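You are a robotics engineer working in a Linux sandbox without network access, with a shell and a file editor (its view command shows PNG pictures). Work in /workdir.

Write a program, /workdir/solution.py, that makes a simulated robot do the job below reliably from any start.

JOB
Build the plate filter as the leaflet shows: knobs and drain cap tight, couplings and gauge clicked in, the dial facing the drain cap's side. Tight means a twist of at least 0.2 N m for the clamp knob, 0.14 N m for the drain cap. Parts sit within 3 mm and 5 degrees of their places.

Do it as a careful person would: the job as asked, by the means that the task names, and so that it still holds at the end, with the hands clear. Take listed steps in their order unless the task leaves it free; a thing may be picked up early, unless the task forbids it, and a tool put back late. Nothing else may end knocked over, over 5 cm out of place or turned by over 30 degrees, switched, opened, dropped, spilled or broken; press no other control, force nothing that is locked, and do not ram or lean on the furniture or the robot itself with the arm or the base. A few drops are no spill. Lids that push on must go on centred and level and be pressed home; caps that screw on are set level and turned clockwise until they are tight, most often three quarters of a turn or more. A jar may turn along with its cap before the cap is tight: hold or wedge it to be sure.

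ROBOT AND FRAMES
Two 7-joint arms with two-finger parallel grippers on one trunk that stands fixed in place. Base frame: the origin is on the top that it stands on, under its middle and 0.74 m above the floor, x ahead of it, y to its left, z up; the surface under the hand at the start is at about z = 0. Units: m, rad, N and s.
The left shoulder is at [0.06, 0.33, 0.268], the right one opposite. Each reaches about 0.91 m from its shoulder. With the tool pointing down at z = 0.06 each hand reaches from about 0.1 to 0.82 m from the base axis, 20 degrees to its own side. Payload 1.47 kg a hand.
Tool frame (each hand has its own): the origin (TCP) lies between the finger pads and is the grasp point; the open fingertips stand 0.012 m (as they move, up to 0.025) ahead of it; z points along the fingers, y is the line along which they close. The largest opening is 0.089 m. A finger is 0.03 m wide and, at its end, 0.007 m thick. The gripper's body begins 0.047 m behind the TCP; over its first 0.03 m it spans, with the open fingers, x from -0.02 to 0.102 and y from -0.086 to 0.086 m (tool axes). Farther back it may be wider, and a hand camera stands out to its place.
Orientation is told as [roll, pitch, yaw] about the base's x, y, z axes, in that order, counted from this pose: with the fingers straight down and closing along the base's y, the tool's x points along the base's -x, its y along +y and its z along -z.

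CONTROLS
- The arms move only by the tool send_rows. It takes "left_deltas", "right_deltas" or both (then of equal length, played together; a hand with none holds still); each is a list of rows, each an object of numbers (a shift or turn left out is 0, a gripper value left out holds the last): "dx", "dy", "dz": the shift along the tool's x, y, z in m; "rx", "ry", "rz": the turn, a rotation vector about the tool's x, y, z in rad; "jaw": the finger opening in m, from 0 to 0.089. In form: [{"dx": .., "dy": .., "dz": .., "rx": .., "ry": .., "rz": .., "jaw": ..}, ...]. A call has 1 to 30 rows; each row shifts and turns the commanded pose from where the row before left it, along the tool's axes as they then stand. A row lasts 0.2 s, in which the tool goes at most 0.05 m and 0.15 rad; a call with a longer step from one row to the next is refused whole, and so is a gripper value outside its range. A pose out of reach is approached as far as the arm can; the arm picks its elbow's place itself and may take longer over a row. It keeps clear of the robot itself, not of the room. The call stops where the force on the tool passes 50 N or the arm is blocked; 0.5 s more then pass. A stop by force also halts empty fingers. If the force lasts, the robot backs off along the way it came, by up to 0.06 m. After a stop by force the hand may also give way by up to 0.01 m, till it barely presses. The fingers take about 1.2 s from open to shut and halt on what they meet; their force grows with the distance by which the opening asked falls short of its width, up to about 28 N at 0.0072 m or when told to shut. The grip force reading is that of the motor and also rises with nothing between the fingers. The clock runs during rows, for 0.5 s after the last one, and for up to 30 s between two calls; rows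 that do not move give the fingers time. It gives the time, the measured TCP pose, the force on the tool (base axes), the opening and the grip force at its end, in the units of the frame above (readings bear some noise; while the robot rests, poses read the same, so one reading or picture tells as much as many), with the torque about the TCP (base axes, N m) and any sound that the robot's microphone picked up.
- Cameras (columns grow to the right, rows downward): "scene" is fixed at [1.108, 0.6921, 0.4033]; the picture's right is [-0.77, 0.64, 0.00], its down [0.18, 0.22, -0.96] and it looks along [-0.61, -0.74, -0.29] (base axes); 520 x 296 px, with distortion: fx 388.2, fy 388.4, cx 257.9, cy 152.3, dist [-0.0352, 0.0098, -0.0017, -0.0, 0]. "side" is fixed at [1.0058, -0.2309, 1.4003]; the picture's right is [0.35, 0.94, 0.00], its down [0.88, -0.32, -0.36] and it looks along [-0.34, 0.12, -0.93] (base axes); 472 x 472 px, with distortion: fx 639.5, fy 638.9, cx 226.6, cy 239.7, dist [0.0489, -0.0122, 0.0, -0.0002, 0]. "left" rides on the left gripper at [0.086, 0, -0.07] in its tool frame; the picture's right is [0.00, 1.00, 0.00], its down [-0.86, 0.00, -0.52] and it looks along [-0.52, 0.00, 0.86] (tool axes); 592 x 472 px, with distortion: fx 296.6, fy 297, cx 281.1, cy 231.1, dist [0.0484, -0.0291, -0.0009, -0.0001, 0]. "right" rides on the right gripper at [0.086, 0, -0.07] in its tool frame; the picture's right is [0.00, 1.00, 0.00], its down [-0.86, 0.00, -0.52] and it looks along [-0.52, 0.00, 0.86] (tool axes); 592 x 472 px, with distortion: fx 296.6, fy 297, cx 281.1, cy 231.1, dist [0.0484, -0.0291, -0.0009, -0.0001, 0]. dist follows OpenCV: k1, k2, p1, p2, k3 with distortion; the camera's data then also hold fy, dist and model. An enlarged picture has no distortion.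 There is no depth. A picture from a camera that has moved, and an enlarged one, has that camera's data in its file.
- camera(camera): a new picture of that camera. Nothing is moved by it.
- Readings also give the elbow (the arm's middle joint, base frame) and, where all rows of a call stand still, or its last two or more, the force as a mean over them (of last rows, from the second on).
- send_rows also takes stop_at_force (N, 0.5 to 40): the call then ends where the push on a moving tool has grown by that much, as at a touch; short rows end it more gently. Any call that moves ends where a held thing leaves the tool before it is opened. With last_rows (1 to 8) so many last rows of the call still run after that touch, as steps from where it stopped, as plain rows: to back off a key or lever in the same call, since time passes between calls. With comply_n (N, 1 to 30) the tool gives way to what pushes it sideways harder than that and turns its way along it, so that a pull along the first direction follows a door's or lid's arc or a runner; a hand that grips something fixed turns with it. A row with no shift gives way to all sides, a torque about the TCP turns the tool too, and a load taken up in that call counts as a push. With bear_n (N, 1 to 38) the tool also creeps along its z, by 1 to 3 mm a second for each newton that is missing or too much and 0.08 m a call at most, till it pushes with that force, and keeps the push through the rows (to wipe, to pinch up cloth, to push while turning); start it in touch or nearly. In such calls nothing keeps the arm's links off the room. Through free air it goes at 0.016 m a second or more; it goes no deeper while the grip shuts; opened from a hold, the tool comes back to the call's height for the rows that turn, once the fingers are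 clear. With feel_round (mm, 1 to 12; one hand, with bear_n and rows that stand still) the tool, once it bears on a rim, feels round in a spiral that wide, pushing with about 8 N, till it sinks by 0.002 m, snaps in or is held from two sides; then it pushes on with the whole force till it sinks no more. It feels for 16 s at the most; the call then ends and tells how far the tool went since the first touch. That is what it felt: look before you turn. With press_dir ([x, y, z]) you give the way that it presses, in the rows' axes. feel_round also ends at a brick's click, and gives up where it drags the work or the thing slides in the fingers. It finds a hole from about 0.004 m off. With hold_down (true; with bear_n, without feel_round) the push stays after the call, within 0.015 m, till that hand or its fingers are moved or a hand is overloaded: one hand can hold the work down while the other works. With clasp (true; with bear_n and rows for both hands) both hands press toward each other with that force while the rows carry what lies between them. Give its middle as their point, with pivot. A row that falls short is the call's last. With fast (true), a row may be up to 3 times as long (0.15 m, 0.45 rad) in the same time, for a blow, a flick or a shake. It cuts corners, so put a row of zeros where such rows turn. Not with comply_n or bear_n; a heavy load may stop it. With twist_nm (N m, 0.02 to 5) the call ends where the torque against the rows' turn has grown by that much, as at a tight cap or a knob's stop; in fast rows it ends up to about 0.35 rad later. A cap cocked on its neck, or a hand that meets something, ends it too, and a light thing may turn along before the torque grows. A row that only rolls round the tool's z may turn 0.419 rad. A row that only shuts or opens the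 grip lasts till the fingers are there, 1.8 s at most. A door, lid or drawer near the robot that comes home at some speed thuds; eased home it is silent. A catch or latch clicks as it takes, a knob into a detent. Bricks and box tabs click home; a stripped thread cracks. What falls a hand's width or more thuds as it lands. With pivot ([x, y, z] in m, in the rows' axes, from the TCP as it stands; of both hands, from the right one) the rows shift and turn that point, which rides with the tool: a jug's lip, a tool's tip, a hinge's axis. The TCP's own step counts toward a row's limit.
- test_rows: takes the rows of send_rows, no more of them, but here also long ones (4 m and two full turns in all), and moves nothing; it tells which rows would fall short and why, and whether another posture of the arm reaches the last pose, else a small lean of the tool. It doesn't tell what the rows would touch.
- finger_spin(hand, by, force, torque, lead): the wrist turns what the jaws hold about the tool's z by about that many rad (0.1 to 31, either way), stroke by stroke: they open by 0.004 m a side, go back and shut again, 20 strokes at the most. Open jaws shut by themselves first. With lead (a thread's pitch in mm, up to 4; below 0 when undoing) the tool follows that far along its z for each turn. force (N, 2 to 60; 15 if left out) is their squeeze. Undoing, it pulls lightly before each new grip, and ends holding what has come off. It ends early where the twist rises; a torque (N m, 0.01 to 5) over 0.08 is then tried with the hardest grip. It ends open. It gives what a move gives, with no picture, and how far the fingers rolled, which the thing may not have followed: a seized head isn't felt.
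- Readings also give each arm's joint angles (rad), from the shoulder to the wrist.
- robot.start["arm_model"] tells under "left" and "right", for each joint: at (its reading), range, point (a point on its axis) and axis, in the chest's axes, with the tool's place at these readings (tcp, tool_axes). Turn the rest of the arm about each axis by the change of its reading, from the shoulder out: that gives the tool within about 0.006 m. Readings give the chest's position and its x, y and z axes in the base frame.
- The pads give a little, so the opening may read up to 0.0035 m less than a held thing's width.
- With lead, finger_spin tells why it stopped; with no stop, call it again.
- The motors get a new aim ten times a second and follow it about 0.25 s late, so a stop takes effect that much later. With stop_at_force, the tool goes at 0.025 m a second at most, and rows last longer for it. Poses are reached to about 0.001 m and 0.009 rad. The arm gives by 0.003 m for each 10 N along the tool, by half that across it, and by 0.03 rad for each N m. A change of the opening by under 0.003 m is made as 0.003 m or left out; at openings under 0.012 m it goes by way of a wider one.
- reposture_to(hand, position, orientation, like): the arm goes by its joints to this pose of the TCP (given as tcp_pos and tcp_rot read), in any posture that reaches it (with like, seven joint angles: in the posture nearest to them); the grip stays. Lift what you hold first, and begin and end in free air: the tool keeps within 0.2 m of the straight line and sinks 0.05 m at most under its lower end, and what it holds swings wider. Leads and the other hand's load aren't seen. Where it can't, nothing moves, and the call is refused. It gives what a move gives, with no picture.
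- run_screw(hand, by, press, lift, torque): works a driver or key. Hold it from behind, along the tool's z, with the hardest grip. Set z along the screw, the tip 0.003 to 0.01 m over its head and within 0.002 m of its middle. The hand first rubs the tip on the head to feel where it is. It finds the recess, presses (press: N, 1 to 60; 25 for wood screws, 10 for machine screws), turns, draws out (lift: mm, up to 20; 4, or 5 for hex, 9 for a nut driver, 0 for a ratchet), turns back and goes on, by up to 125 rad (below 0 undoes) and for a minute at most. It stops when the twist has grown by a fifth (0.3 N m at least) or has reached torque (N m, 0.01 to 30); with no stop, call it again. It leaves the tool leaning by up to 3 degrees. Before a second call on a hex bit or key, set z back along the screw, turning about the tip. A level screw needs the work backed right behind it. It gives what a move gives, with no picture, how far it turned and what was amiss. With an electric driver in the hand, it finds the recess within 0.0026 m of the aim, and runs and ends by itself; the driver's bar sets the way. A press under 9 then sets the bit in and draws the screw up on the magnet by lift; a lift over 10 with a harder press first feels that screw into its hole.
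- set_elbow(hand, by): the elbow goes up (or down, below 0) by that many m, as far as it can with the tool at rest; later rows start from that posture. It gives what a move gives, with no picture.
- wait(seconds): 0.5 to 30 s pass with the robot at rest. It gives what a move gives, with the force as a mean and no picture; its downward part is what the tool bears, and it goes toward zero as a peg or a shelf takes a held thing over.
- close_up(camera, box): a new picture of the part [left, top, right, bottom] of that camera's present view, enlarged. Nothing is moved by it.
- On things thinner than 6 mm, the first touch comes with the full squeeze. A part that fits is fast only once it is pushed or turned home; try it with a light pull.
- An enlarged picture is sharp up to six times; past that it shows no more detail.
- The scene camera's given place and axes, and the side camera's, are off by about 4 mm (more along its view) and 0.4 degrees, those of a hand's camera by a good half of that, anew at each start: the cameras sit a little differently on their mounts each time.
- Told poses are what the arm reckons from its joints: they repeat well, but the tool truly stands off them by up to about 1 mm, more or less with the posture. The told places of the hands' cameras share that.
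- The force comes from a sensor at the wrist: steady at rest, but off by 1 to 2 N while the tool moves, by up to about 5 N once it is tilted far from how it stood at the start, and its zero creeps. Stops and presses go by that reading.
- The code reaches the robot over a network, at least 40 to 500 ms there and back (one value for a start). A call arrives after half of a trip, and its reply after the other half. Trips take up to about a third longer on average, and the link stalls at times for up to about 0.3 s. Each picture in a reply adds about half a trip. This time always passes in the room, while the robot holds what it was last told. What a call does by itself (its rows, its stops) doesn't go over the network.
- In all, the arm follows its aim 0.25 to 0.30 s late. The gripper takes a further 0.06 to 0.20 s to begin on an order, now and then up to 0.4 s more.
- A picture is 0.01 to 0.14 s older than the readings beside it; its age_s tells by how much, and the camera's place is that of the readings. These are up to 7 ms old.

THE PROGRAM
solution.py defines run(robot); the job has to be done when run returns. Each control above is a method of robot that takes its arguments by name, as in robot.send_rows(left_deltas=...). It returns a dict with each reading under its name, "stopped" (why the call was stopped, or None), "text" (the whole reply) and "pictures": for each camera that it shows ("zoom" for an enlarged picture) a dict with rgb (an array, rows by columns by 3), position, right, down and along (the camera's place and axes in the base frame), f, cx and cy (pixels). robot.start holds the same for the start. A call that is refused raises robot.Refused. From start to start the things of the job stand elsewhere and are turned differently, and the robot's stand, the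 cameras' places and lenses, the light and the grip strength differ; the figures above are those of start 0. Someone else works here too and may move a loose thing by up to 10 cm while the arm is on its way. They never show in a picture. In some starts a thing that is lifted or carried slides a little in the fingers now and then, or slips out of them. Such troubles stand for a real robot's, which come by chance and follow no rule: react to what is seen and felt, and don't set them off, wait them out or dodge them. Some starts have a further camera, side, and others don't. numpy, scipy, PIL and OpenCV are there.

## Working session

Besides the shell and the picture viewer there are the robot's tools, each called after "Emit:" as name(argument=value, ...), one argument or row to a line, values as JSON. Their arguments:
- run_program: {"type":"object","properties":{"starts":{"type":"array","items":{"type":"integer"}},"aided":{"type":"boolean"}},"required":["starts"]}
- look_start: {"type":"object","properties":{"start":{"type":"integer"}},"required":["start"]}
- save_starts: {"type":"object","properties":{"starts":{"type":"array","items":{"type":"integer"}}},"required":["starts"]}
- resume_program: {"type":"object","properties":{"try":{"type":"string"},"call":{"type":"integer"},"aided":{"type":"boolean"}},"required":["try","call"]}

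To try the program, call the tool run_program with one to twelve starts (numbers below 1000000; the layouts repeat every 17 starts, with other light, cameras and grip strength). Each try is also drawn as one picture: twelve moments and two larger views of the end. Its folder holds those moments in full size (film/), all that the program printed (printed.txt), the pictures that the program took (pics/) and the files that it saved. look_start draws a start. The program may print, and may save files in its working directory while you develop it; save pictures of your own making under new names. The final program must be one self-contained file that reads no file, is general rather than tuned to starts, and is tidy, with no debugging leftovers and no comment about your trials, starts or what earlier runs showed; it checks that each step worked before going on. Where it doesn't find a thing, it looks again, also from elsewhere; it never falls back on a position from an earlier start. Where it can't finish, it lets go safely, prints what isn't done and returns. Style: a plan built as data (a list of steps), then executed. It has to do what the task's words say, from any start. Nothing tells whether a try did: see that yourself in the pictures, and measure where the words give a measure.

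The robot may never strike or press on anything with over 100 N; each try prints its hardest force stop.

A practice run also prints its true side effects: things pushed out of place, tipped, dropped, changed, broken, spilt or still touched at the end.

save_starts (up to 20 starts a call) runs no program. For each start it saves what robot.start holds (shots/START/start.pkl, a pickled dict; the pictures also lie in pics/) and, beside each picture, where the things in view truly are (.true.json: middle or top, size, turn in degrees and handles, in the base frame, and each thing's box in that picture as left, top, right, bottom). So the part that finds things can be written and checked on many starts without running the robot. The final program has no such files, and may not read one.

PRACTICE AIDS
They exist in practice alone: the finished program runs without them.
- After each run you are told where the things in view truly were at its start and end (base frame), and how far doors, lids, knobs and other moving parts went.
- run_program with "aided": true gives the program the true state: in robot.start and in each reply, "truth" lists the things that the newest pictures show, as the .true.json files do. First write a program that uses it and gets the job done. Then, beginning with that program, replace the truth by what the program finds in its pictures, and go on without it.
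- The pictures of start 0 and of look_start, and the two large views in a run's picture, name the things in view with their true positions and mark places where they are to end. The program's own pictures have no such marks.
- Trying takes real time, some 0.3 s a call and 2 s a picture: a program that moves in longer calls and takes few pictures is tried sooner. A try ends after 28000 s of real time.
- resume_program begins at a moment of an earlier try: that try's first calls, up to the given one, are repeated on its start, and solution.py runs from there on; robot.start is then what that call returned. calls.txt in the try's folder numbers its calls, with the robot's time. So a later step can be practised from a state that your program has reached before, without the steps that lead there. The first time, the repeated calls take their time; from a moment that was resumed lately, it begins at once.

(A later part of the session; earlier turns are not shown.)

View /workdir/v/side0.png

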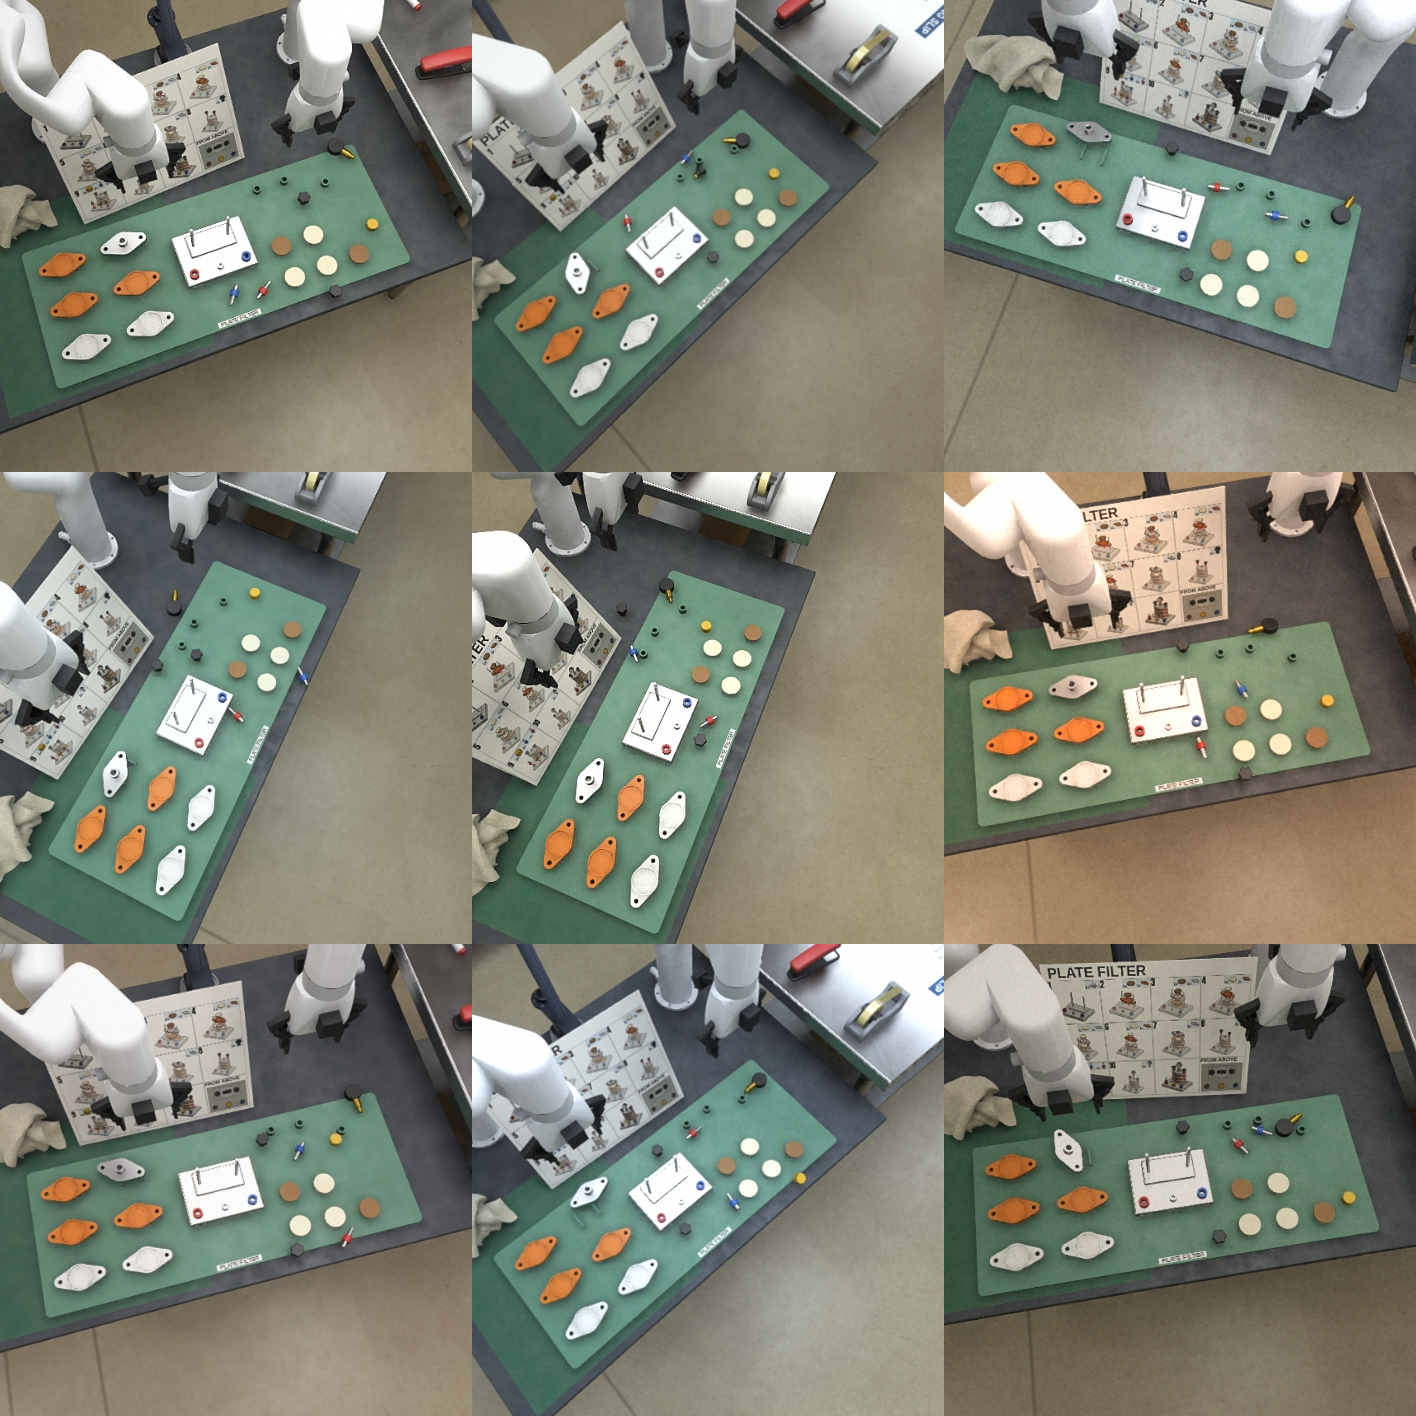

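View /workdir/v/scene.png

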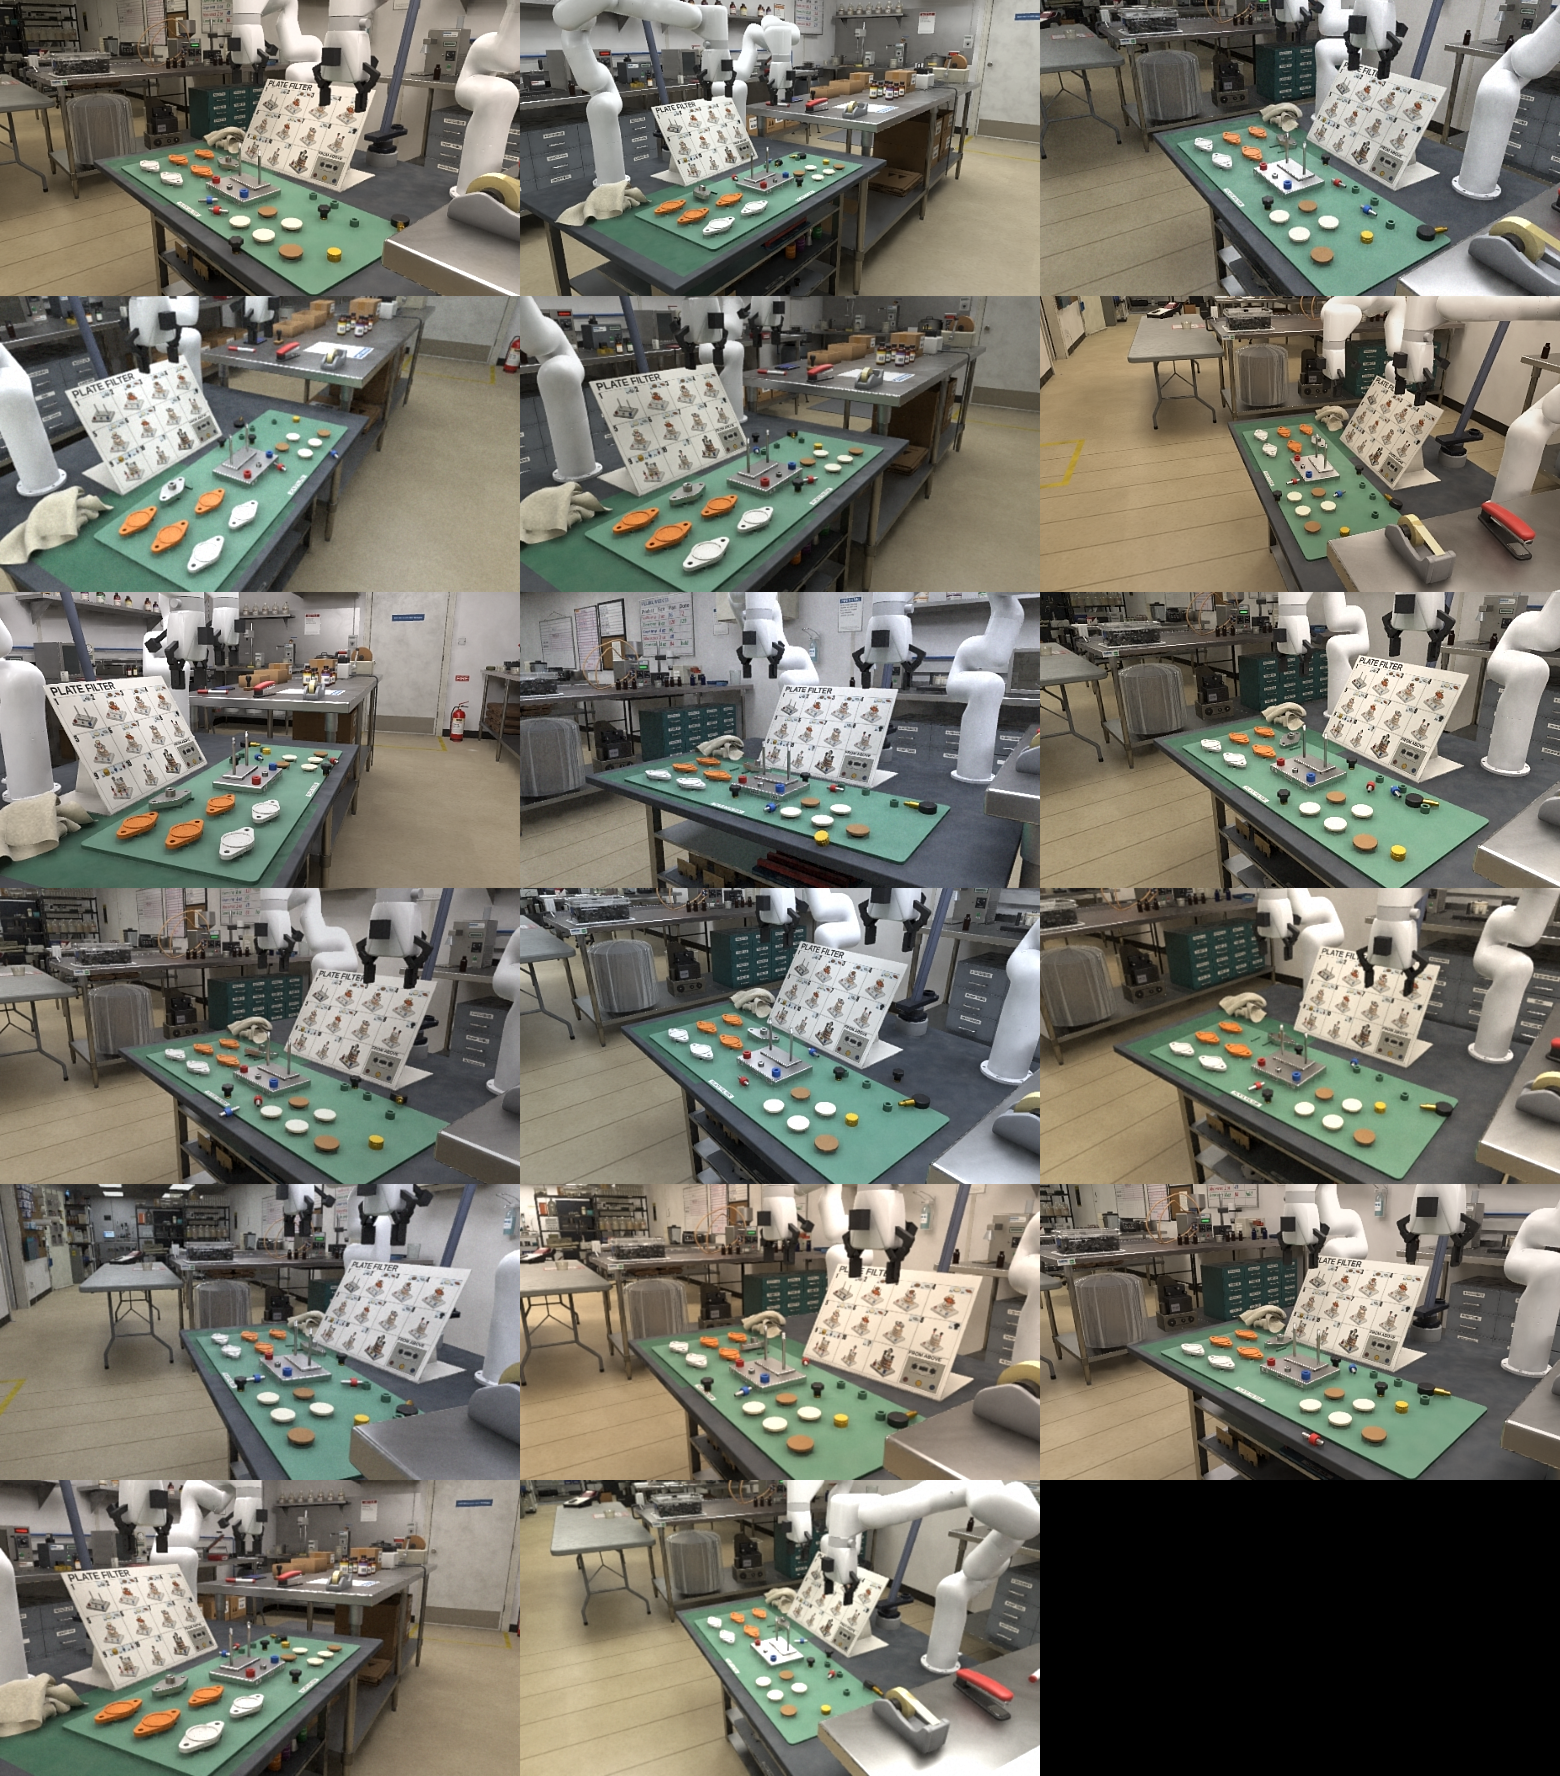

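```bash
cd /workdir && cat > tt.py <<'E'
import json,glob,pickle
def truth(i):
    T={}
    for f in sorted(glob.glob(f'shots/{i}/pics/*.true.json')):
        for t in json.load(open(f))['things']:
            T[(t['name'],tuple(t['centre']))]=t
    return [T[k] for k in sorted(T)]
if __name__=='__main__':
  for i in range(17):
    d=pickle.load(open(f'shots/{i}/start.pkl','rb'))
    print('---',i,d['left_tcp_pos'],d['right_tcp_pos'],d['chest position'])
    seen=set()
    for t in truth(i):
        if 'pad' in t['name'] or 'plate' in t['name']:
            if t['name']!='feed plate' or t['name'] in seen: continue
            seen.add(t['name'])
        ex={k:v for k,v in t.items() if k not in('name','centre','size','yaw','tilt','foot_top_z','box')}
        print(' ',t['name'],t['centre'],t['yaw'],t['tilt'],t['foot_top_z'],t['size'] if i==0 or 'gauge' in t['name'] else '',ex or '')
E
python3 tt.py
```

```text
--- 0 [0.4335, 0.1618, 0.2698] [0.4252, -0.1824, 0.2884] [-0.0, -0.0002, 0.2678]
  clamp knob [0.475, 0.163, 0.023] 49.0 0 [0.008, 0.038] [0.028, 0.028, 0.03] 
  clamp knob [0.709, 0.142, 0.015] 55.0 0 [0.0, 0.03] [0.028, 0.028, 0.03] 
  drain cap [0.589, 0.289, 0.017] 161.0 0 [0.008, 0.025] [0.026, 0.026, 0.017] 
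  feed plate [0.435, -0.415, 0.021] 90.0 0 [0.015, 0.026] [0.108, 0.056, 0.011] 
  filter head [0.435, -0.27, 0.03] 90.0 0 [0.015, 0.045] [0.108, 0.056, 0.03] 
  inlet coupling [0.649, -0.007, 0.018] 124.0 90 [0.008, 0.028] [0.02, 0.02, 0.049] 
  outlet coupling [0.636, -0.074, 0.018] -36.0 90 [0.008, 0.028] [0.02, 0.02, 0.049] 
--- 1 [0.4046, 0.2246, 0.2626] [0.3792, -0.0969, 0.3134] [0.0, 0.0001, 0.2679]
  clamp knob [0.435, 0.165, 0.02] -38.0 75 [0.0, 0.04]  
  clamp knob [0.627, 0.028, 0.023] 26.0 0 [0.008, 0.038]  
  drain cap [0.573, 0.304, 0.017] -39.0 0 [0.008, 0.025]  
  feed plate [0.435, -0.365, 0.021] 90.0 0 [0.015, 0.026]  
  filter head [0.428, -0.234, 0.029] 151.0 11 [0.004, 0.053]  
  inlet coupling [0.412, -0.063, 0.018] -119.0 90 [0.006, 0.03]  
  outlet coupling [0.381, 0.172, 0.018] -171.0 90 [0.008, 0.029]  
--- 2 [0.3531, 0.1677, 0.3305] [0.3697, -0.1286, 0.3606] [0.0002, -0.0, 0.268]
  clamp knob [0.325, -0.002, 0.023] 15.0 0 [0.008, 0.038]  
  clamp knob [0.593, 0.114, 0.023] 156.0 0 [0.008, 0.038]  
  drain cap [0.479, 0.336, 0.017] -80.0 0 [0.008, 0.025]  
  feed plate [0.385, -0.315, 0.021] 90.0 0 [0.015, 0.026]  
  filter head [0.339, -0.195, 0.026] -90.0 9 [0.007, 0.045]  
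  inlet coupling [0.379, 0.124, 0.018] 97.0 90 [0.008, 0.028]  
  outlet coupling [0.405, 0.264, 0.018] 94.0 90 [0.008, 0.028]  
--- 3 [0.4345, 0.2578, 0.3352] [0.3725, -0.1209, 0.3354] [0.0, -0.0, 0.2681]
  clamp knob [0.385, 0.09, 0.023] 133.0 0 [0.008, 0.038]  
  clamp knob [0.459, 0.157, 0.023] -118.0 0 [0.008, 0.038]  
  drain cap [0.514, 0.386, 0.017] -110.0 0 [0.008, 0.025]  
  feed plate [0.435, -0.315, 0.021] 90.0 0 [0.015, 0.026]  
  filter head [0.425, -0.187, 0.03] -77.0 0 [0.015, 0.045]  
  inlet coupling [0.613, 0.061, 0.018] -110.0 90 [0.006, 0.03]  
  outlet coupling [0.719, 0.226, 0.01] 52.0 86 [-0.005, 0.026]  
--- 4 [0.3544, 0.1664, 0.3353] [0.3718, -0.1239, 0.3057] [-0.0001, 0.0003, 0.2679]
  clamp knob [0.305, 0.166, 0.015] 35.0 0 [0.0, 0.03]  
  clamp knob [0.629, -0.091, 0.023] -22.0 0 [0.008, 0.038]  
  drain cap [0.527, 0.203, 0.017] 108.0 0 [0.008, 0.025]  
  feed plate [0.435, -0.415, 0.021] 90.0 0 [0.015, 0.026]  
  filter head [0.435, -0.27, 0.03] 90.0 0 [0.015, 0.045]  
  inlet coupling [0.629, -0.037, 0.018] -125.0 90 [0.008, 0.028]  
  outlet coupling [0.388, 0.061, 0.018] -47.0 90 [0.008, 0.028]  
--- 5 [0.3503, 0.1747, 0.3516] [0.4168, -0.2013, 0.2598] [0.0001, 0.0001, 0.2679]
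  clamp knob [0.382, -0.012, 0.023] 55.0 0 [0.008, 0.038]  
  clamp knob [0.697, 0.059, 0.023] 170.0 0 [0.008, 0.038]  
  drain cap [0.568, 0.276, 0.017] 69.0 0 [0.008, 0.025]  
  feed plate [0.435, -0.415, 0.021] 90.0 0 [0.015, 0.026]  
  filter head [0.435, -0.27, 0.03] 90.0 0 [0.015, 0.045]  
  inlet coupling [0.621, -0.018, 0.018] 6.0 90 [0.008, 0.028]  
  outlet coupling [0.505, 0.097, 0.018] -169.0 90 [0.008, 0.028]  
--- 6 [0.3691, 0.1306, 0.3079] [0.4233, -0.1875, 0.2658] [-0.0001, 0.0001, 0.268]
  clamp knob [0.432, 0.042, 0.023] -122.0 0 [0.008, 0.038]  
  clamp knob [0.697, 0.045, 0.023] -99.0 0 [0.008, 0.038]  
  drain cap [0.47, 0.209, 0.017] 86.0 0 [0.008, 0.025]  
  feed plate [0.435, -0.415, 0.021] 90.0 0 [0.015, 0.026]  
  filter head [0.422, -0.286, 0.03] -111.0 0 [0.015, 0.045]  
  inlet coupling [0.696, 0.162, 0.018] -133.0 90 [0.006, 0.03]  
  outlet coupling [0.476, 0.119, 0.018] -132.0 90 [0.005, 0.031]  
--- 7 [0.4246, 0.1844, 0.2905] [0.417, -0.2009, 0.3087] [0.0, -0.0, 0.2679]
  clamp knob [0.422, -0.037, 0.023] -14.0 0 [0.008, 0.038]  
  clamp knob [0.623, -0.116, 0.023] -2.0 0 [0.008, 0.038]  
  drain cap [0.709, 0.187, 0.013] -62.0 26 [-0.002, 0.029]  
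  feed plate [0.435, -0.415, 0.021] 90.0 0 [0.015, 0.026]  
  filter head [0.396, -0.232, 0.027] 92.0 9 [0.005, 0.049]  
  inlet coupling [0.441, 0.068, 0.018] 78.0 90 [0.008, 0.028]  
  outlet coupling [0.646, 0.018, 0.018] 172.0 90 [0.008, 0.028]  
--- 8 [0.4032, 0.2269, 0.3359] [0.4398, -0.1455, 0.2533] [0.0, -0.0001, 0.2679]
  clamp knob [0.406, 0.068, 0.023] -5.0 0 [0.008, 0.038]  
  clamp knob [0.663, 0.1, 0.023] 118.0 0 [0.008, 0.038]  
  drain cap [0.622, 0.389, 0.017] -67.0 0 [0.008, 0.025]  
  feed plate [0.435, -0.315, 0.021] 90.0 0 [0.015, 0.026]  
  filter head [0.419, -0.188, 0.029] -160.0 14 [0.004, 0.055]  
  inlet coupling [0.465, 0.187, 0.018] 35.0 90 [0.008, 0.028]  
  outlet coupling [0.438, 0.242, 0.018] 66.0 90 [0.008, 0.028]  
--- 9 [0.427, 0.1787, 0.2935] [0.4082, -0.2177, 0.2921] [0.0001, 0.0, 0.2681]
  clamp knob [0.379, 0.078, 0.023] -34.0 0 [0.008, 0.038]  
  clamp knob [0.665, -0.069, 0.023] 79.0 0 [0.008, 0.038]  
  drain cap [0.569, 0.282, 0.017] 124.0 0 [0.008, 0.025]  
  feed plate [0.435, -0.415, 0.021] 90.0 0 [0.015, 0.026]  
  filter head [0.412, -0.262, 0.03] -47.0 10 [0.005, 0.054]  
  inlet coupling [0.634, 0.01, 0.018] 143.0 90 [0.006, 0.03]  
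  outlet coupling [0.708, 0.003, 0.011] 42.0 80 [-0.004, 0.027]  
--- 10 [0.3707, 0.1258, 0.3508] [0.4196, -0.1953, 0.3136] [-0.0001, -0.0001, 0.2679]
  clamp knob [0.315, 0.164, 0.015] 3.0 0 [0.0, 0.03]  
  clamp knob [0.435, 0.071, 0.023] -67.0 0 [0.008, 0.038]  
  drain cap [0.549, 0.211, 0.017] -91.0 0 [0.008, 0.025]  
  feed plate [0.435, -0.415, 0.021] 90.0 0 [0.015, 0.026]  
  filter head [0.435, -0.239, 0.03] -63.0 8 [0.006, 0.053]  
  inlet coupling [0.635, -0.062, 0.018] -100.0 90 [0.008, 0.028]  
  outlet coupling [0.394, -0.061, 0.018] 82.0 90 [0.008, 0.028]  
--- 11 [0.437, 0.1522, 0.2787] [0.4069, -0.22, 0.2954] [-0.0, 0.0, 0.2679]
  clamp knob [0.432, -0.117, 0.023] 4.0 0 [0.008, 0.038]  
  clamp knob [0.665, -0.028, 0.023] 7.0 0 [0.008, 0.038]  
  drain cap [0.531, 0.206, 0.017] 126.0 0 [0.008, 0.025]  
  feed plate [0.435, -0.415, 0.021] 90.0 0 [0.015, 0.026]  
  filter head [0.398, -0.214, 0.027] 93.0 8 [0.006, 0.048]  
  inlet coupling [0.644, -0.087, 0.018] -16.0 90 [0.008, 0.028]  
  outlet coupling [0.381, 0.045, 0.018] -155.0 90 [0.008, 0.028]  
--- 12 [0.4052, 0.2763, 0.3344] [0.4627, -0.0171, 0.3495] [0.0001, 0.0, 0.2679]
  clamp knob [0.378, 0.107, 0.023] -170.0 0 [0.008, 0.038]  
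  clamp knob [0.681, 0.191, 0.023] 163.0 0 [0.008, 0.038]  
  drain cap [0.519, 0.416, 0.017] 12.0 0 [0.008, 0.025]  
  feed plate [0.435, -0.215, 0.021] 90.0 0 [0.015, 0.026]  
  filter head [0.398, -0.02, 0.027] -76.0 9 [0.005, 0.049]  
  inlet coupling [0.434, 0.248, 0.018] -87.0 90 [0.008, 0.028]  
  outlet coupling [0.636, 0.157, 0.018] -71.0 90 [0.008, 0.028]  
--- 13 [0.4308, 0.1672, 0.2844] [0.4324, -0.1649, 0.2927] [0.0002, -0.0002, 0.2681]
  clamp knob [0.488, 0.079, 0.023] 48.0 0 [0.008, 0.038]  
  clamp knob [0.681, -0.083, 0.023] 128.0 0 [0.008, 0.038]  
  drain cap [0.531, 0.205, 0.017] 162.0 0 [0.008, 0.025]  
  feed plate [0.435, -0.415, 0.021] 90.0 0 [0.015, 0.026]  
  filter head [0.43, -0.308, 0.028] 8.0 12 [0.007, 0.05]  
  inlet coupling [0.391, -0.094, 0.018] 59.0 90 [0.008, 0.028]  
  outlet coupling [0.625, -0.013, 0.018] 15.0 90 [0.008, 0.028]  
--- 14 [0.4178, 0.198, 0.3166] [0.4302, -0.1686, 0.2781] [-0.0001, -0.0001, 0.268]
  clamp knob [0.428, -0.039, 0.023] 82.0 0 [0.008, 0.038]  
  clamp knob [0.485, 0.14, 0.023] 90.0 0 [0.008, 0.038]  
  drain cap [0.515, 0.211, 0.017] -78.0 0 [0.008, 0.025]  
  feed plate [0.435, -0.415, 0.021] 90.0 0 [0.015, 0.026]  
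  filter head [0.41, -0.278, 0.028] 174.0 10 [0.005, 0.05]  
  inlet coupling [0.725, 0.151, 0.01] 2.0 90 [-0.004, 0.024]  
  outlet coupling [0.422, 0.014, 0.018] -43.0 90 [0.006, 0.03]  
--- 15 [0.388, 0.2526, 0.3105] [0.3635, -0.1469, 0.3211] [-0.0001, -0.0001, 0.2681]
  clamp knob [0.453, 0.236, 0.023] -123.0 0 [0.008, 0.038]  
  clamp knob [0.653, 0.021, 0.023] 65.0 0 [0.008, 0.038]  
  drain cap [0.497, 0.294, 0.017] -63.0 0 [0.008, 0.025]  
  feed plate [0.435, -0.315, 0.021] 90.0 0 [0.015, 0.026]  
  filter head [0.435, -0.17, 0.03] 90.0 0 [0.015, 0.045]  
  inlet coupling [0.378, 0.188, 0.018] -80.0 90 [0.008, 0.028]  
  outlet coupling [0.394, 0.11, 0.018] -3.0 90 [0.008, 0.028]  
--- 16 [0.4138, 0.2066, 0.2707] [0.3807, -0.091, 0.3218] [0.0, -0.0002, 0.2679]
  clamp knob [0.373, 0.123, 0.023] 160.0 0 [0.008, 0.038]  
  clamp knob [0.46, 0.145, 0.023] 43.0 0 [0.008, 0.038]  
  drain cap [0.552, 0.374, 0.017] 44.0 0 [0.008, 0.025]  
  feed plate [0.435, -0.315, 0.021] 90.0 0 [0.015, 0.026]  
  filter head [0.392, -0.181, 0.027] -94.0 9 [0.007, 0.046]  
  inlet coupling [0.438, 0.232, 0.018] -53.0 90 [0.006, 0.03]  
  outlet coupling [0.406, -0.011, 0.018] 64.0 90 [0.006, 0.03]  
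```

```bash
cd /workdir && cat > solution.py <<'E'
import numpy as np
def run(robot):
    print([m for m in dir(robot) if not m.startswith('_')])
    r=robot.send_rows(left_deltas=[{"dy":0.03,"dz":-0.012}]*8, right_deltas=[{"dy":-0.035,"dz":-0.012}]*8)
    print(r['text']); print(r.keys()); print(r['pictures'].keys())
    r=robot.camera(camera='side')
    print(r['text'])
    # start 8 : leaflet in side camera
    for box in ([90,0,330,170],[95,30,210,160],[205,20,320,150]):
        r=robot.close_up(camera='side',box=box)
        print(r['text'],{k:(v.shape if k=='rgb' else v) for k,v in r['pictures']['zoom'].items()})
    for box in ([275,55,425,195],):
        r=robot.close_up(camera='scene',box=box)
E
```

```text
(no output)
```

Emit:
run_program(
  starts=[8],
  aided=true,
)

```text
start 8: the program ran to its end; ended at 4 s after 6 calls; force stops 0; side effects: none; picture: runs/002_start8/film.png
truly, at the start (base frame, m): feed plate middle [0.535, -0.17, 0.021], turned 90.0 degrees; coarse pad middle [0.645, 0.33, 0.019], turned 90.0 degrees; drain plate middle [0.635, -0.315, 0.021], turned 90.0 degrees; coarse pad middle [0.565, 0.17, 0.019], turned 90.0 degrees; feed plate middle [0.435, -0.315, 0.021], turned 90.0 degrees; fine pad middle [0.645, 0.17, 0.019], turned 90.0 degrees; drain plate middle [0.635, -0.17, 0.021], turned 90.0 degrees; fine pad middle [0.565, 0.25, 0.019], turned 90.0 degrees; feed plate middle [0.535, -0.315, 0.021], turned 90.0 degrees; fine pad middle [0.645, 0.25, 0.019], turned 90.0 degrees; filter head middle [0.419, -0.188, 0.029], turned -160.0 degrees; clamp knob middle [0.663, 0.1, 0.023], turned 118.0 degrees; clamp knob middle [0.406, 0.068, 0.023], turned -5.0 degrees; inlet coupling middle [0.465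, 0.187, 0.018], turned 35.0 degrees; outlet coupling middle [0.438, 0.242, 0.018], turned 66.0 degrees; drain cap middle [0.622, 0.389, 0.017], turned -67.0 degrees
truly, at the end (base frame, m): feed plate middle [0.535, -0.17, 0.021], turned 90.0 degrees; coarse pad middle [0.645, 0.33, 0.019], turned 90.0 degrees; drain plate middle [0.635, -0.315, 0.021], turned 90.0 degrees; coarse pad middle [0.565, 0.17, 0.019], turned 90.0 degrees; feed plate middle [0.435, -0.315, 0.021], turned 90.0 degrees; fine pad middle [0.645, 0.17, 0.019], turned 90.0 degrees; drain plate middle [0.635, -0.17, 0.021], turned 90.0 degrees; fine pad middle [0.565, 0.25, 0.019], turned 90.0 degrees; feed plate middle [0.535, -0.315, 0.021], turned 90.0 degrees; fine pad middle [0.645, 0.25, 0.019], turned 90.0 degrees; filter head middle [0.419, -0.188, 0.029], turned -160.0 degrees; clamp knob middle [0.663, 0.1, 0.023], turned 118.0 degrees; clamp knob middle [0.406, 0.068, 0.023], turned -5.0 degrees; inlet coupling middle [0.465, 0.187, 0.018], turned 35.0 degrees; outlet coupling middle [0.438, 0.242, 0.018], turned 66.0 degrees; drain cap middle [0.622, 0.389, 0.017], turned -67.0 degrees
['Refused', 'start']
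clock: 2.3
left_tcp_pos: [0.4035, 0.4665, 0.4324]
left_tcp_rot: [-0.002, 0.0, -0.002]
left_ft_force: [0.1, -0.1, 0.1]
left_ft_torque: [0.02, 0.02, 0.0]
left_width: 0.0888
left_gripper_force: 0.1
left_joint angles: [0.948, -0.609, -0.845, 1.733, -0.454, 1.815, -3.06]
left_elbow: [0.0111, 0.4659, 0.5281]
right_tcp_pos: [0.4397, -0.4259, 0.3493]
right_tcp_rot: [0.001, 0.0, 0.0]
right_ft_force: [-0.2, 0.2, 0.1]
right_ft_torque: [-0.03, -0.02, 0.0]
right_width: 0.0888
right_gripper_force: 0.1
right_joint angles: [1.131, -0.695, -0.96, 1.957, -0.55, 1.621, -2.875]
right_elbow: [0.029, -0.497, 0.5129]
left joints allow a turn about the tool's z of: [0.698, -6.283]
right joints allow a turn about the tool's z of: [6.283, -0.698]
chest position: [0.0, -0.0001, 0.2679]
chest axes: [[1.0, -0.0001, 0.0], [0.0001, 1.0, 0.0], [0.0, 0.0, 1.0]]
dict_keys(['stopped', 'text', 'clock', 'left_tcp_pos', 'left_tcp_rot', 'left_ft_force', 'left_ft_torque', 'left_width', 'left_gripper_force', 'left_joint angles', 'left_elbow', 'right_tcp_pos', 'right_tcp_rot', 'right_ft_force', 'right_ft_torque', 'right_width', 'right_gripper_force', 'right_joint angles', 'right_elbow', "left joints allow a turn about the tool's z of", "right joints allow a turn about the tool's z of", 'chest position', 'chest axes', 'truth', 'pictures'])
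dict_keys([])
taken
1.97 times; it has an f, cx and cy of its own {'position': array([ 0.8846, -0.0355,  1.0569]), 'right': array([0.163 , 0.9866, 0.    ]), 'down': array([ 0.9325, -0.1541, -0.3266]), 'along': array([-0.3222,  0.0532, -0.9452]), 'f': 1009.4, 'cx': 268.3, 'cy': 480.7, 'age_s': 0.029, 'rgb': (472, 472, 3)}
3.66 times; it has an f, cx and cy of its own {'position': array([ 0.8846, -0.0355,  1.0569]), 'right': array([0.163 , 0.9866, 0.    ]), 'down': array([ 0.9325, -0.1541, -0.3266]), 'along': array([-0.3222,  0.0532, -0.9452]), 'f': 1873.2, 'cx': 506.1, 'cy': 762.8, 'age_s': 0.04, 'rgb': (472, 472, 3)}
3.67 times; it has an f, cx and cy of its own {'position': array([ 0.8846, -0.0355,  1.0569]), 'right': array([0.163 , 0.9866, 0.    ]), 'down': array([ 0.9325, -0.1541, -0.3266]), 'along': array([-0.3222,  0.0532, -0.9452]), 'f': 1878.0, 'cx': 104.4, 'cy': 800.7, 'age_s': 0.028, 'rgb': (472, 472, 3)}
```

```bash
cd /workdir && ls -R runs | head -40; cat runs/002_start8/calls.txt; tail -5 runs/002_start8/printed.txt
```

```text
runs:
002_start8

runs/002_start8:
calls.txt
film
film.png
pics
printed.txt
solution.py

runs/002_start8/film:
00_0s.png
01_0s.png
02_0s.png
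03_0s.png
04_0s.png
05_0s.png
06_4s.png
07_4s.png
08_4s.png
09_4s.png
10_4s.png
11_4s.png

runs/002_start8/pics:
000_left.json
000_left.png
000_right.json
000_right.png
000_scene.json
000_scene.png
000_side.json
000_side.png
002_side.json
002_side.png
003_zoom.json
003_zoom.png
004_zoom.json
004_zoom.png
1 2.3 s send_rows
2 2.6 s camera
3 2.9 s close_up
4 3.2 s close_up
5 3.5 s close_up
6 3.9 s close_up
dict_keys([])
taken
1.97 times; it has an f, cx and cy of its own {'position': array([ 0.8846, -0.0355,  1.0569]), 'right': array([0.163 , 0.9866, 0.    ]), 'down': array([ 0.9325, -0.1541, -0.3266]), 'along': array([-0.3222,  0.0532, -0.9452]), 'f': 1009.4, 'cx': 268.3, 'cy': 480.7, 'age_s': 0.029, 'rgb': (472, 472, 3)}
3.66 times; it has an f, cx and cy of its own {'position': array([ 0.8846, -0.0355,  1.0569]), 'right': array([0.163 , 0.9866, 0.    ]), 'down': array([ 0.9325, -0.1541, -0.3266]), 'along': array([-0.3222,  0.0532, -0.9452]), 'f': 1873.2, 'cx': 506.1, 'cy': 762.8, 'age_s': 0.04, 'rgb': (472, 472, 3)}
3.67 times; it has an f, cx and cy of its own {'position': array([ 0.8846, -0.0355,  1.0569]), 'right': array([0.163 , 0.9866, 0.    ]), 'down': array([ 0.9325, -0.1541, -0.3266]), 'along': array([-0.3222,  0.0532, -0.9452]), 'f': 1878.0, 'cx': 104.4, 'cy': 800.7, 'age_s': 0.028, 'rgb': (472, 472, 3)}
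```

View /workdir/runs/002_start8/film.png

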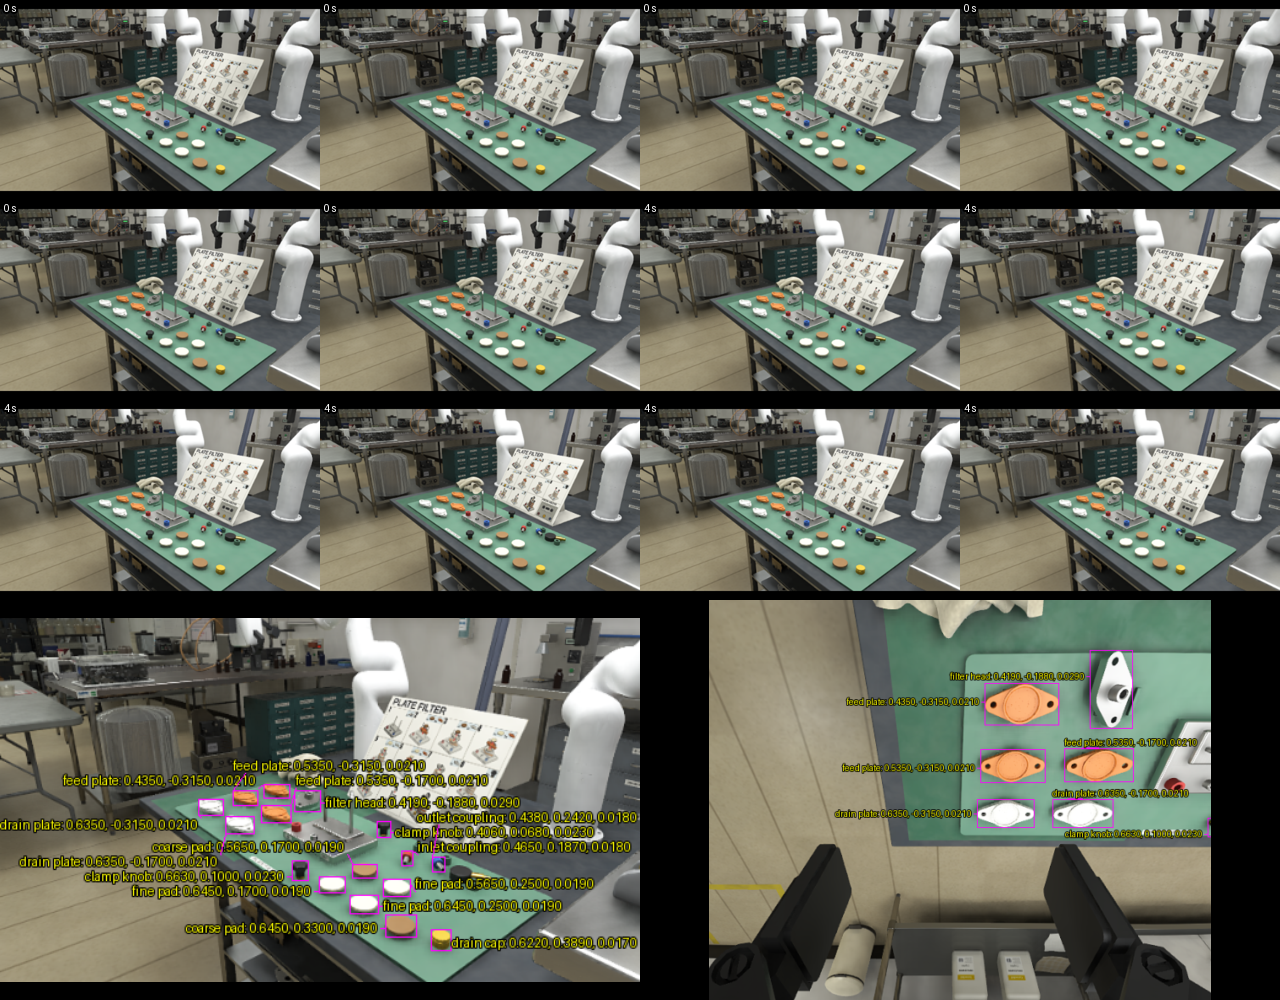

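```bash
cd /workdir && ls runs/002_start8/pics && python3 -c "
from PIL import Image
a=Image.open('runs/002_start8/pics/004_zoom.png');b=Image.open('runs/002_start8/pics/005_zoom.png')
W=Image.new('RGB',(944,472));W.paste(a,(0,0));W.paste(b,(472,0));W.resize((1888,944),Image.LANCZOS).save('v/a.png')"
```

```text
000_left.json
000_left.png
000_right.json
000_right.png
000_scene.json
000_scene.png
000_side.json
000_side.png
002_side.json
002_side.png
003_zoom.json
003_zoom.png
004_zoom.json
004_zoom.png
005_zoom.json
005_zoom.png
006_zoom.json
006_zoom.png
```

View /workdir/v/a.png

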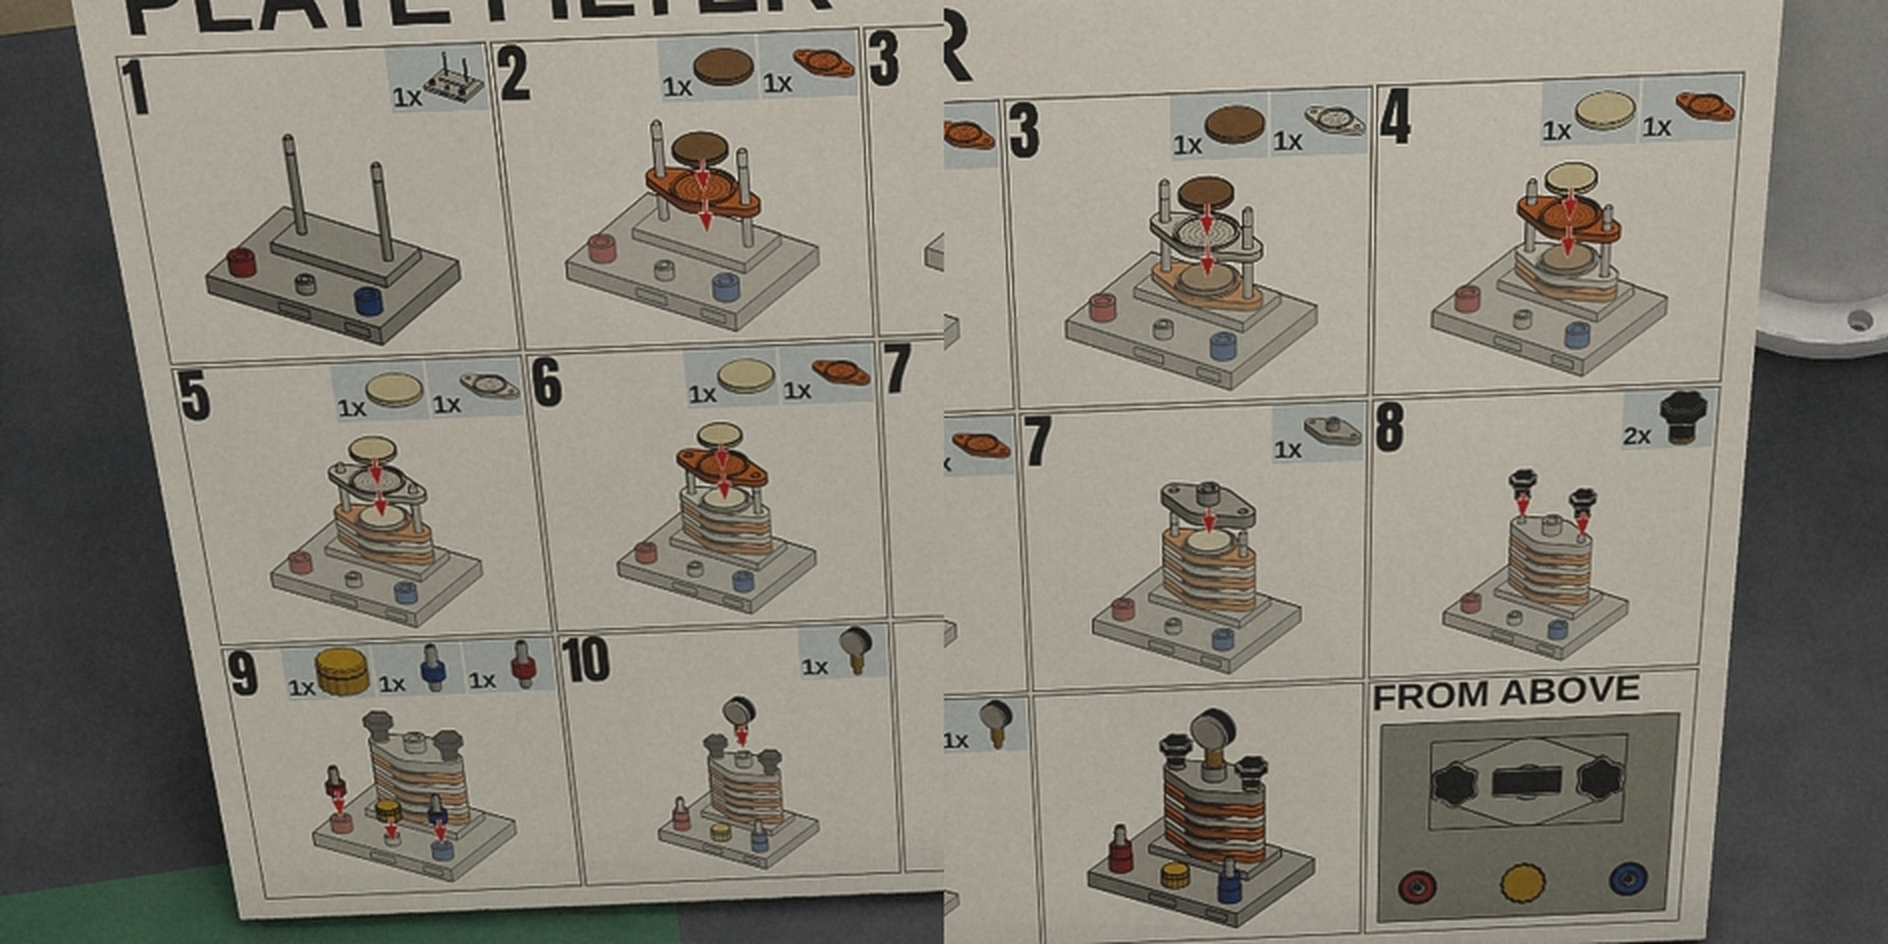

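```bash
cd /workdir
cat > xl.py <<'E'
import numpy as np, time
from scipy.spatial.transform import Rotation as Rot
R0=np.diag([-1.,1,-1])
def rpy(r,p,y): return Rot.from_euler('xyz',[r,p,y]).as_matrix()@R0
class B:
    def __init__(s,robot): s.r=robot; s.last=robot.start
    def pose(s,h): return np.array(s.last[h+'_tcp_pos']), rpy(*s.last[h+'_tcp_rot'])
    def rows(s,h,p,R,jaw=None,step=0.045,rs=0.14):
        p0,Ra=s.pose(h); p=np.array(p,float)
        if R is None: R=Ra
        rv=Rot.from_matrix(Ra.T@R).as_rotvec()
        n=max(1,int(np.ceil(max(np.linalg.norm(p-p0)/step,np.linalg.norm(rv)/rs))))
        out=[]
        for i in range(n):
            Ri=Ra@Rot.from_rotvec(rv*i/n).as_matrix()
            d=Ri.T@(p-p0)/n
            row=dict(zip(('dx','dy','dz','rx','ry','rz'),map(float,(*d,*(rv/n)))))
            if jaw is not None: row['jaw']=jaw
            out.append(row)
        return out
    def send(s,h,rows,**k):
        for i in range(0,len(rows),30):
            s.last=s.r.send_rows(**{h+'_deltas':rows[i:i+30]},**k)
            if s.last['stopped']: print('stopped',s.last['stopped']); break
        return s.last
    def go(s,h,p,R=None,jaw=None,step=0.045,rs=0.14,**k):
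        return s.send(h,s.rows(h,p,R,jaw,step,rs),**k)
    def jaw(s,h,w): return s.send(h,[{'jaw':w}])
    def show(s,h,tag=''):
        l=s.last; print(tag,'t',l['clock'],l[h+'_tcp_pos'],l[h+'_tcp_rot'],'F',l[h+'_ft_force'],'T',l[h+'_ft_torque'],'w',l[h+'_width'],l[h+'_gripper_force'],'q',l[h+'_joint angles'],l['stopped'] or '', [x for x in l['text'].split('\n') if not x.startswith(('left','right','chest','clock'))])
    def pic(s,c): return s.r.camera(camera=c)['pictures'][c]
    def zoom(s,c,P,rad):
        pc=s.pic(c); d=np.array(P)-pc['position']; z=d@pc['along']
        u=pc['cx']+pc['f']*(d@pc['right'])/z; v=pc['cy']+pc['f']*(d@pc['down'])/z; r=pc['f']*rad/z
        H,W=pc['rgb'].shape[:2]
        return s.r.close_up(camera=c,box=[int(max(0,u-r*W/H)),int(max(0,v-r)),int(min(W,u+r*W/H)),int(min(H,v+r))])['pictures']['zoom']
E
cat > solution.py <<'E'
import sys,os; sys.path.insert(0,'/workdir'); print(os.getcwd())
from xl import *
def run(robot):
    b=B(robot)
    t=time.time()
    b.go('left',[0.42,0.33,0.25],rpy(0,0,0)); b.show('left')
    print([x['name'] for x in b.last['truth']])
    # look straight down
    P=-0.543
    b.go('right',[0.46,-0.07,0.2],rpy(0,0,0)); b.show('right')
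    b.zoom('right',[0.52,-0.07,0.04],0.09)
    b.go('right',[0.62,-0.07,0.2],rpy(0,0,0)); b.show('right')
    b.zoom('right',[0.53,-0.07,0.03],0.09)
    b.zoom('right',[0.64,-0.04,0.018],0.05)
    b.go('right',[0.48,-0.27,0.12],rpy(0,0,0)); b.show('right')
    b.zoom('right',[0.435,-0.27,0.03],0.05)
    b.zoom('right',[0.535,-0.27,0.03],0.05)
    b.go('left',[0.42,0.35,0.12],rpy(0,0,0)); b.show('left')
    b.zoom('left',[0.39,0.33,0.02],0.05)
    print([x['name'] for x in b.last['truth']])
    print(b.r.camera(camera='left')['truth'])
    b.zoom('scene',[0.52,-0.07,0.06],0.08)
    b.zoom('scene',[0.475,0.163,0.02],0.05)
    b.zoom('scene',[0.39,0.33,0.02],0.05)
    b.zoom('scene',[0.6,0.25,0.02],0.05)
    b.zoom('scene',[0.64,-0.04,0.02],0.05)
    b.zoom('scene',[0.435,-0.27,0.02],0.05)
    print(time.time()-t)
E
```

```text
(no output)
```

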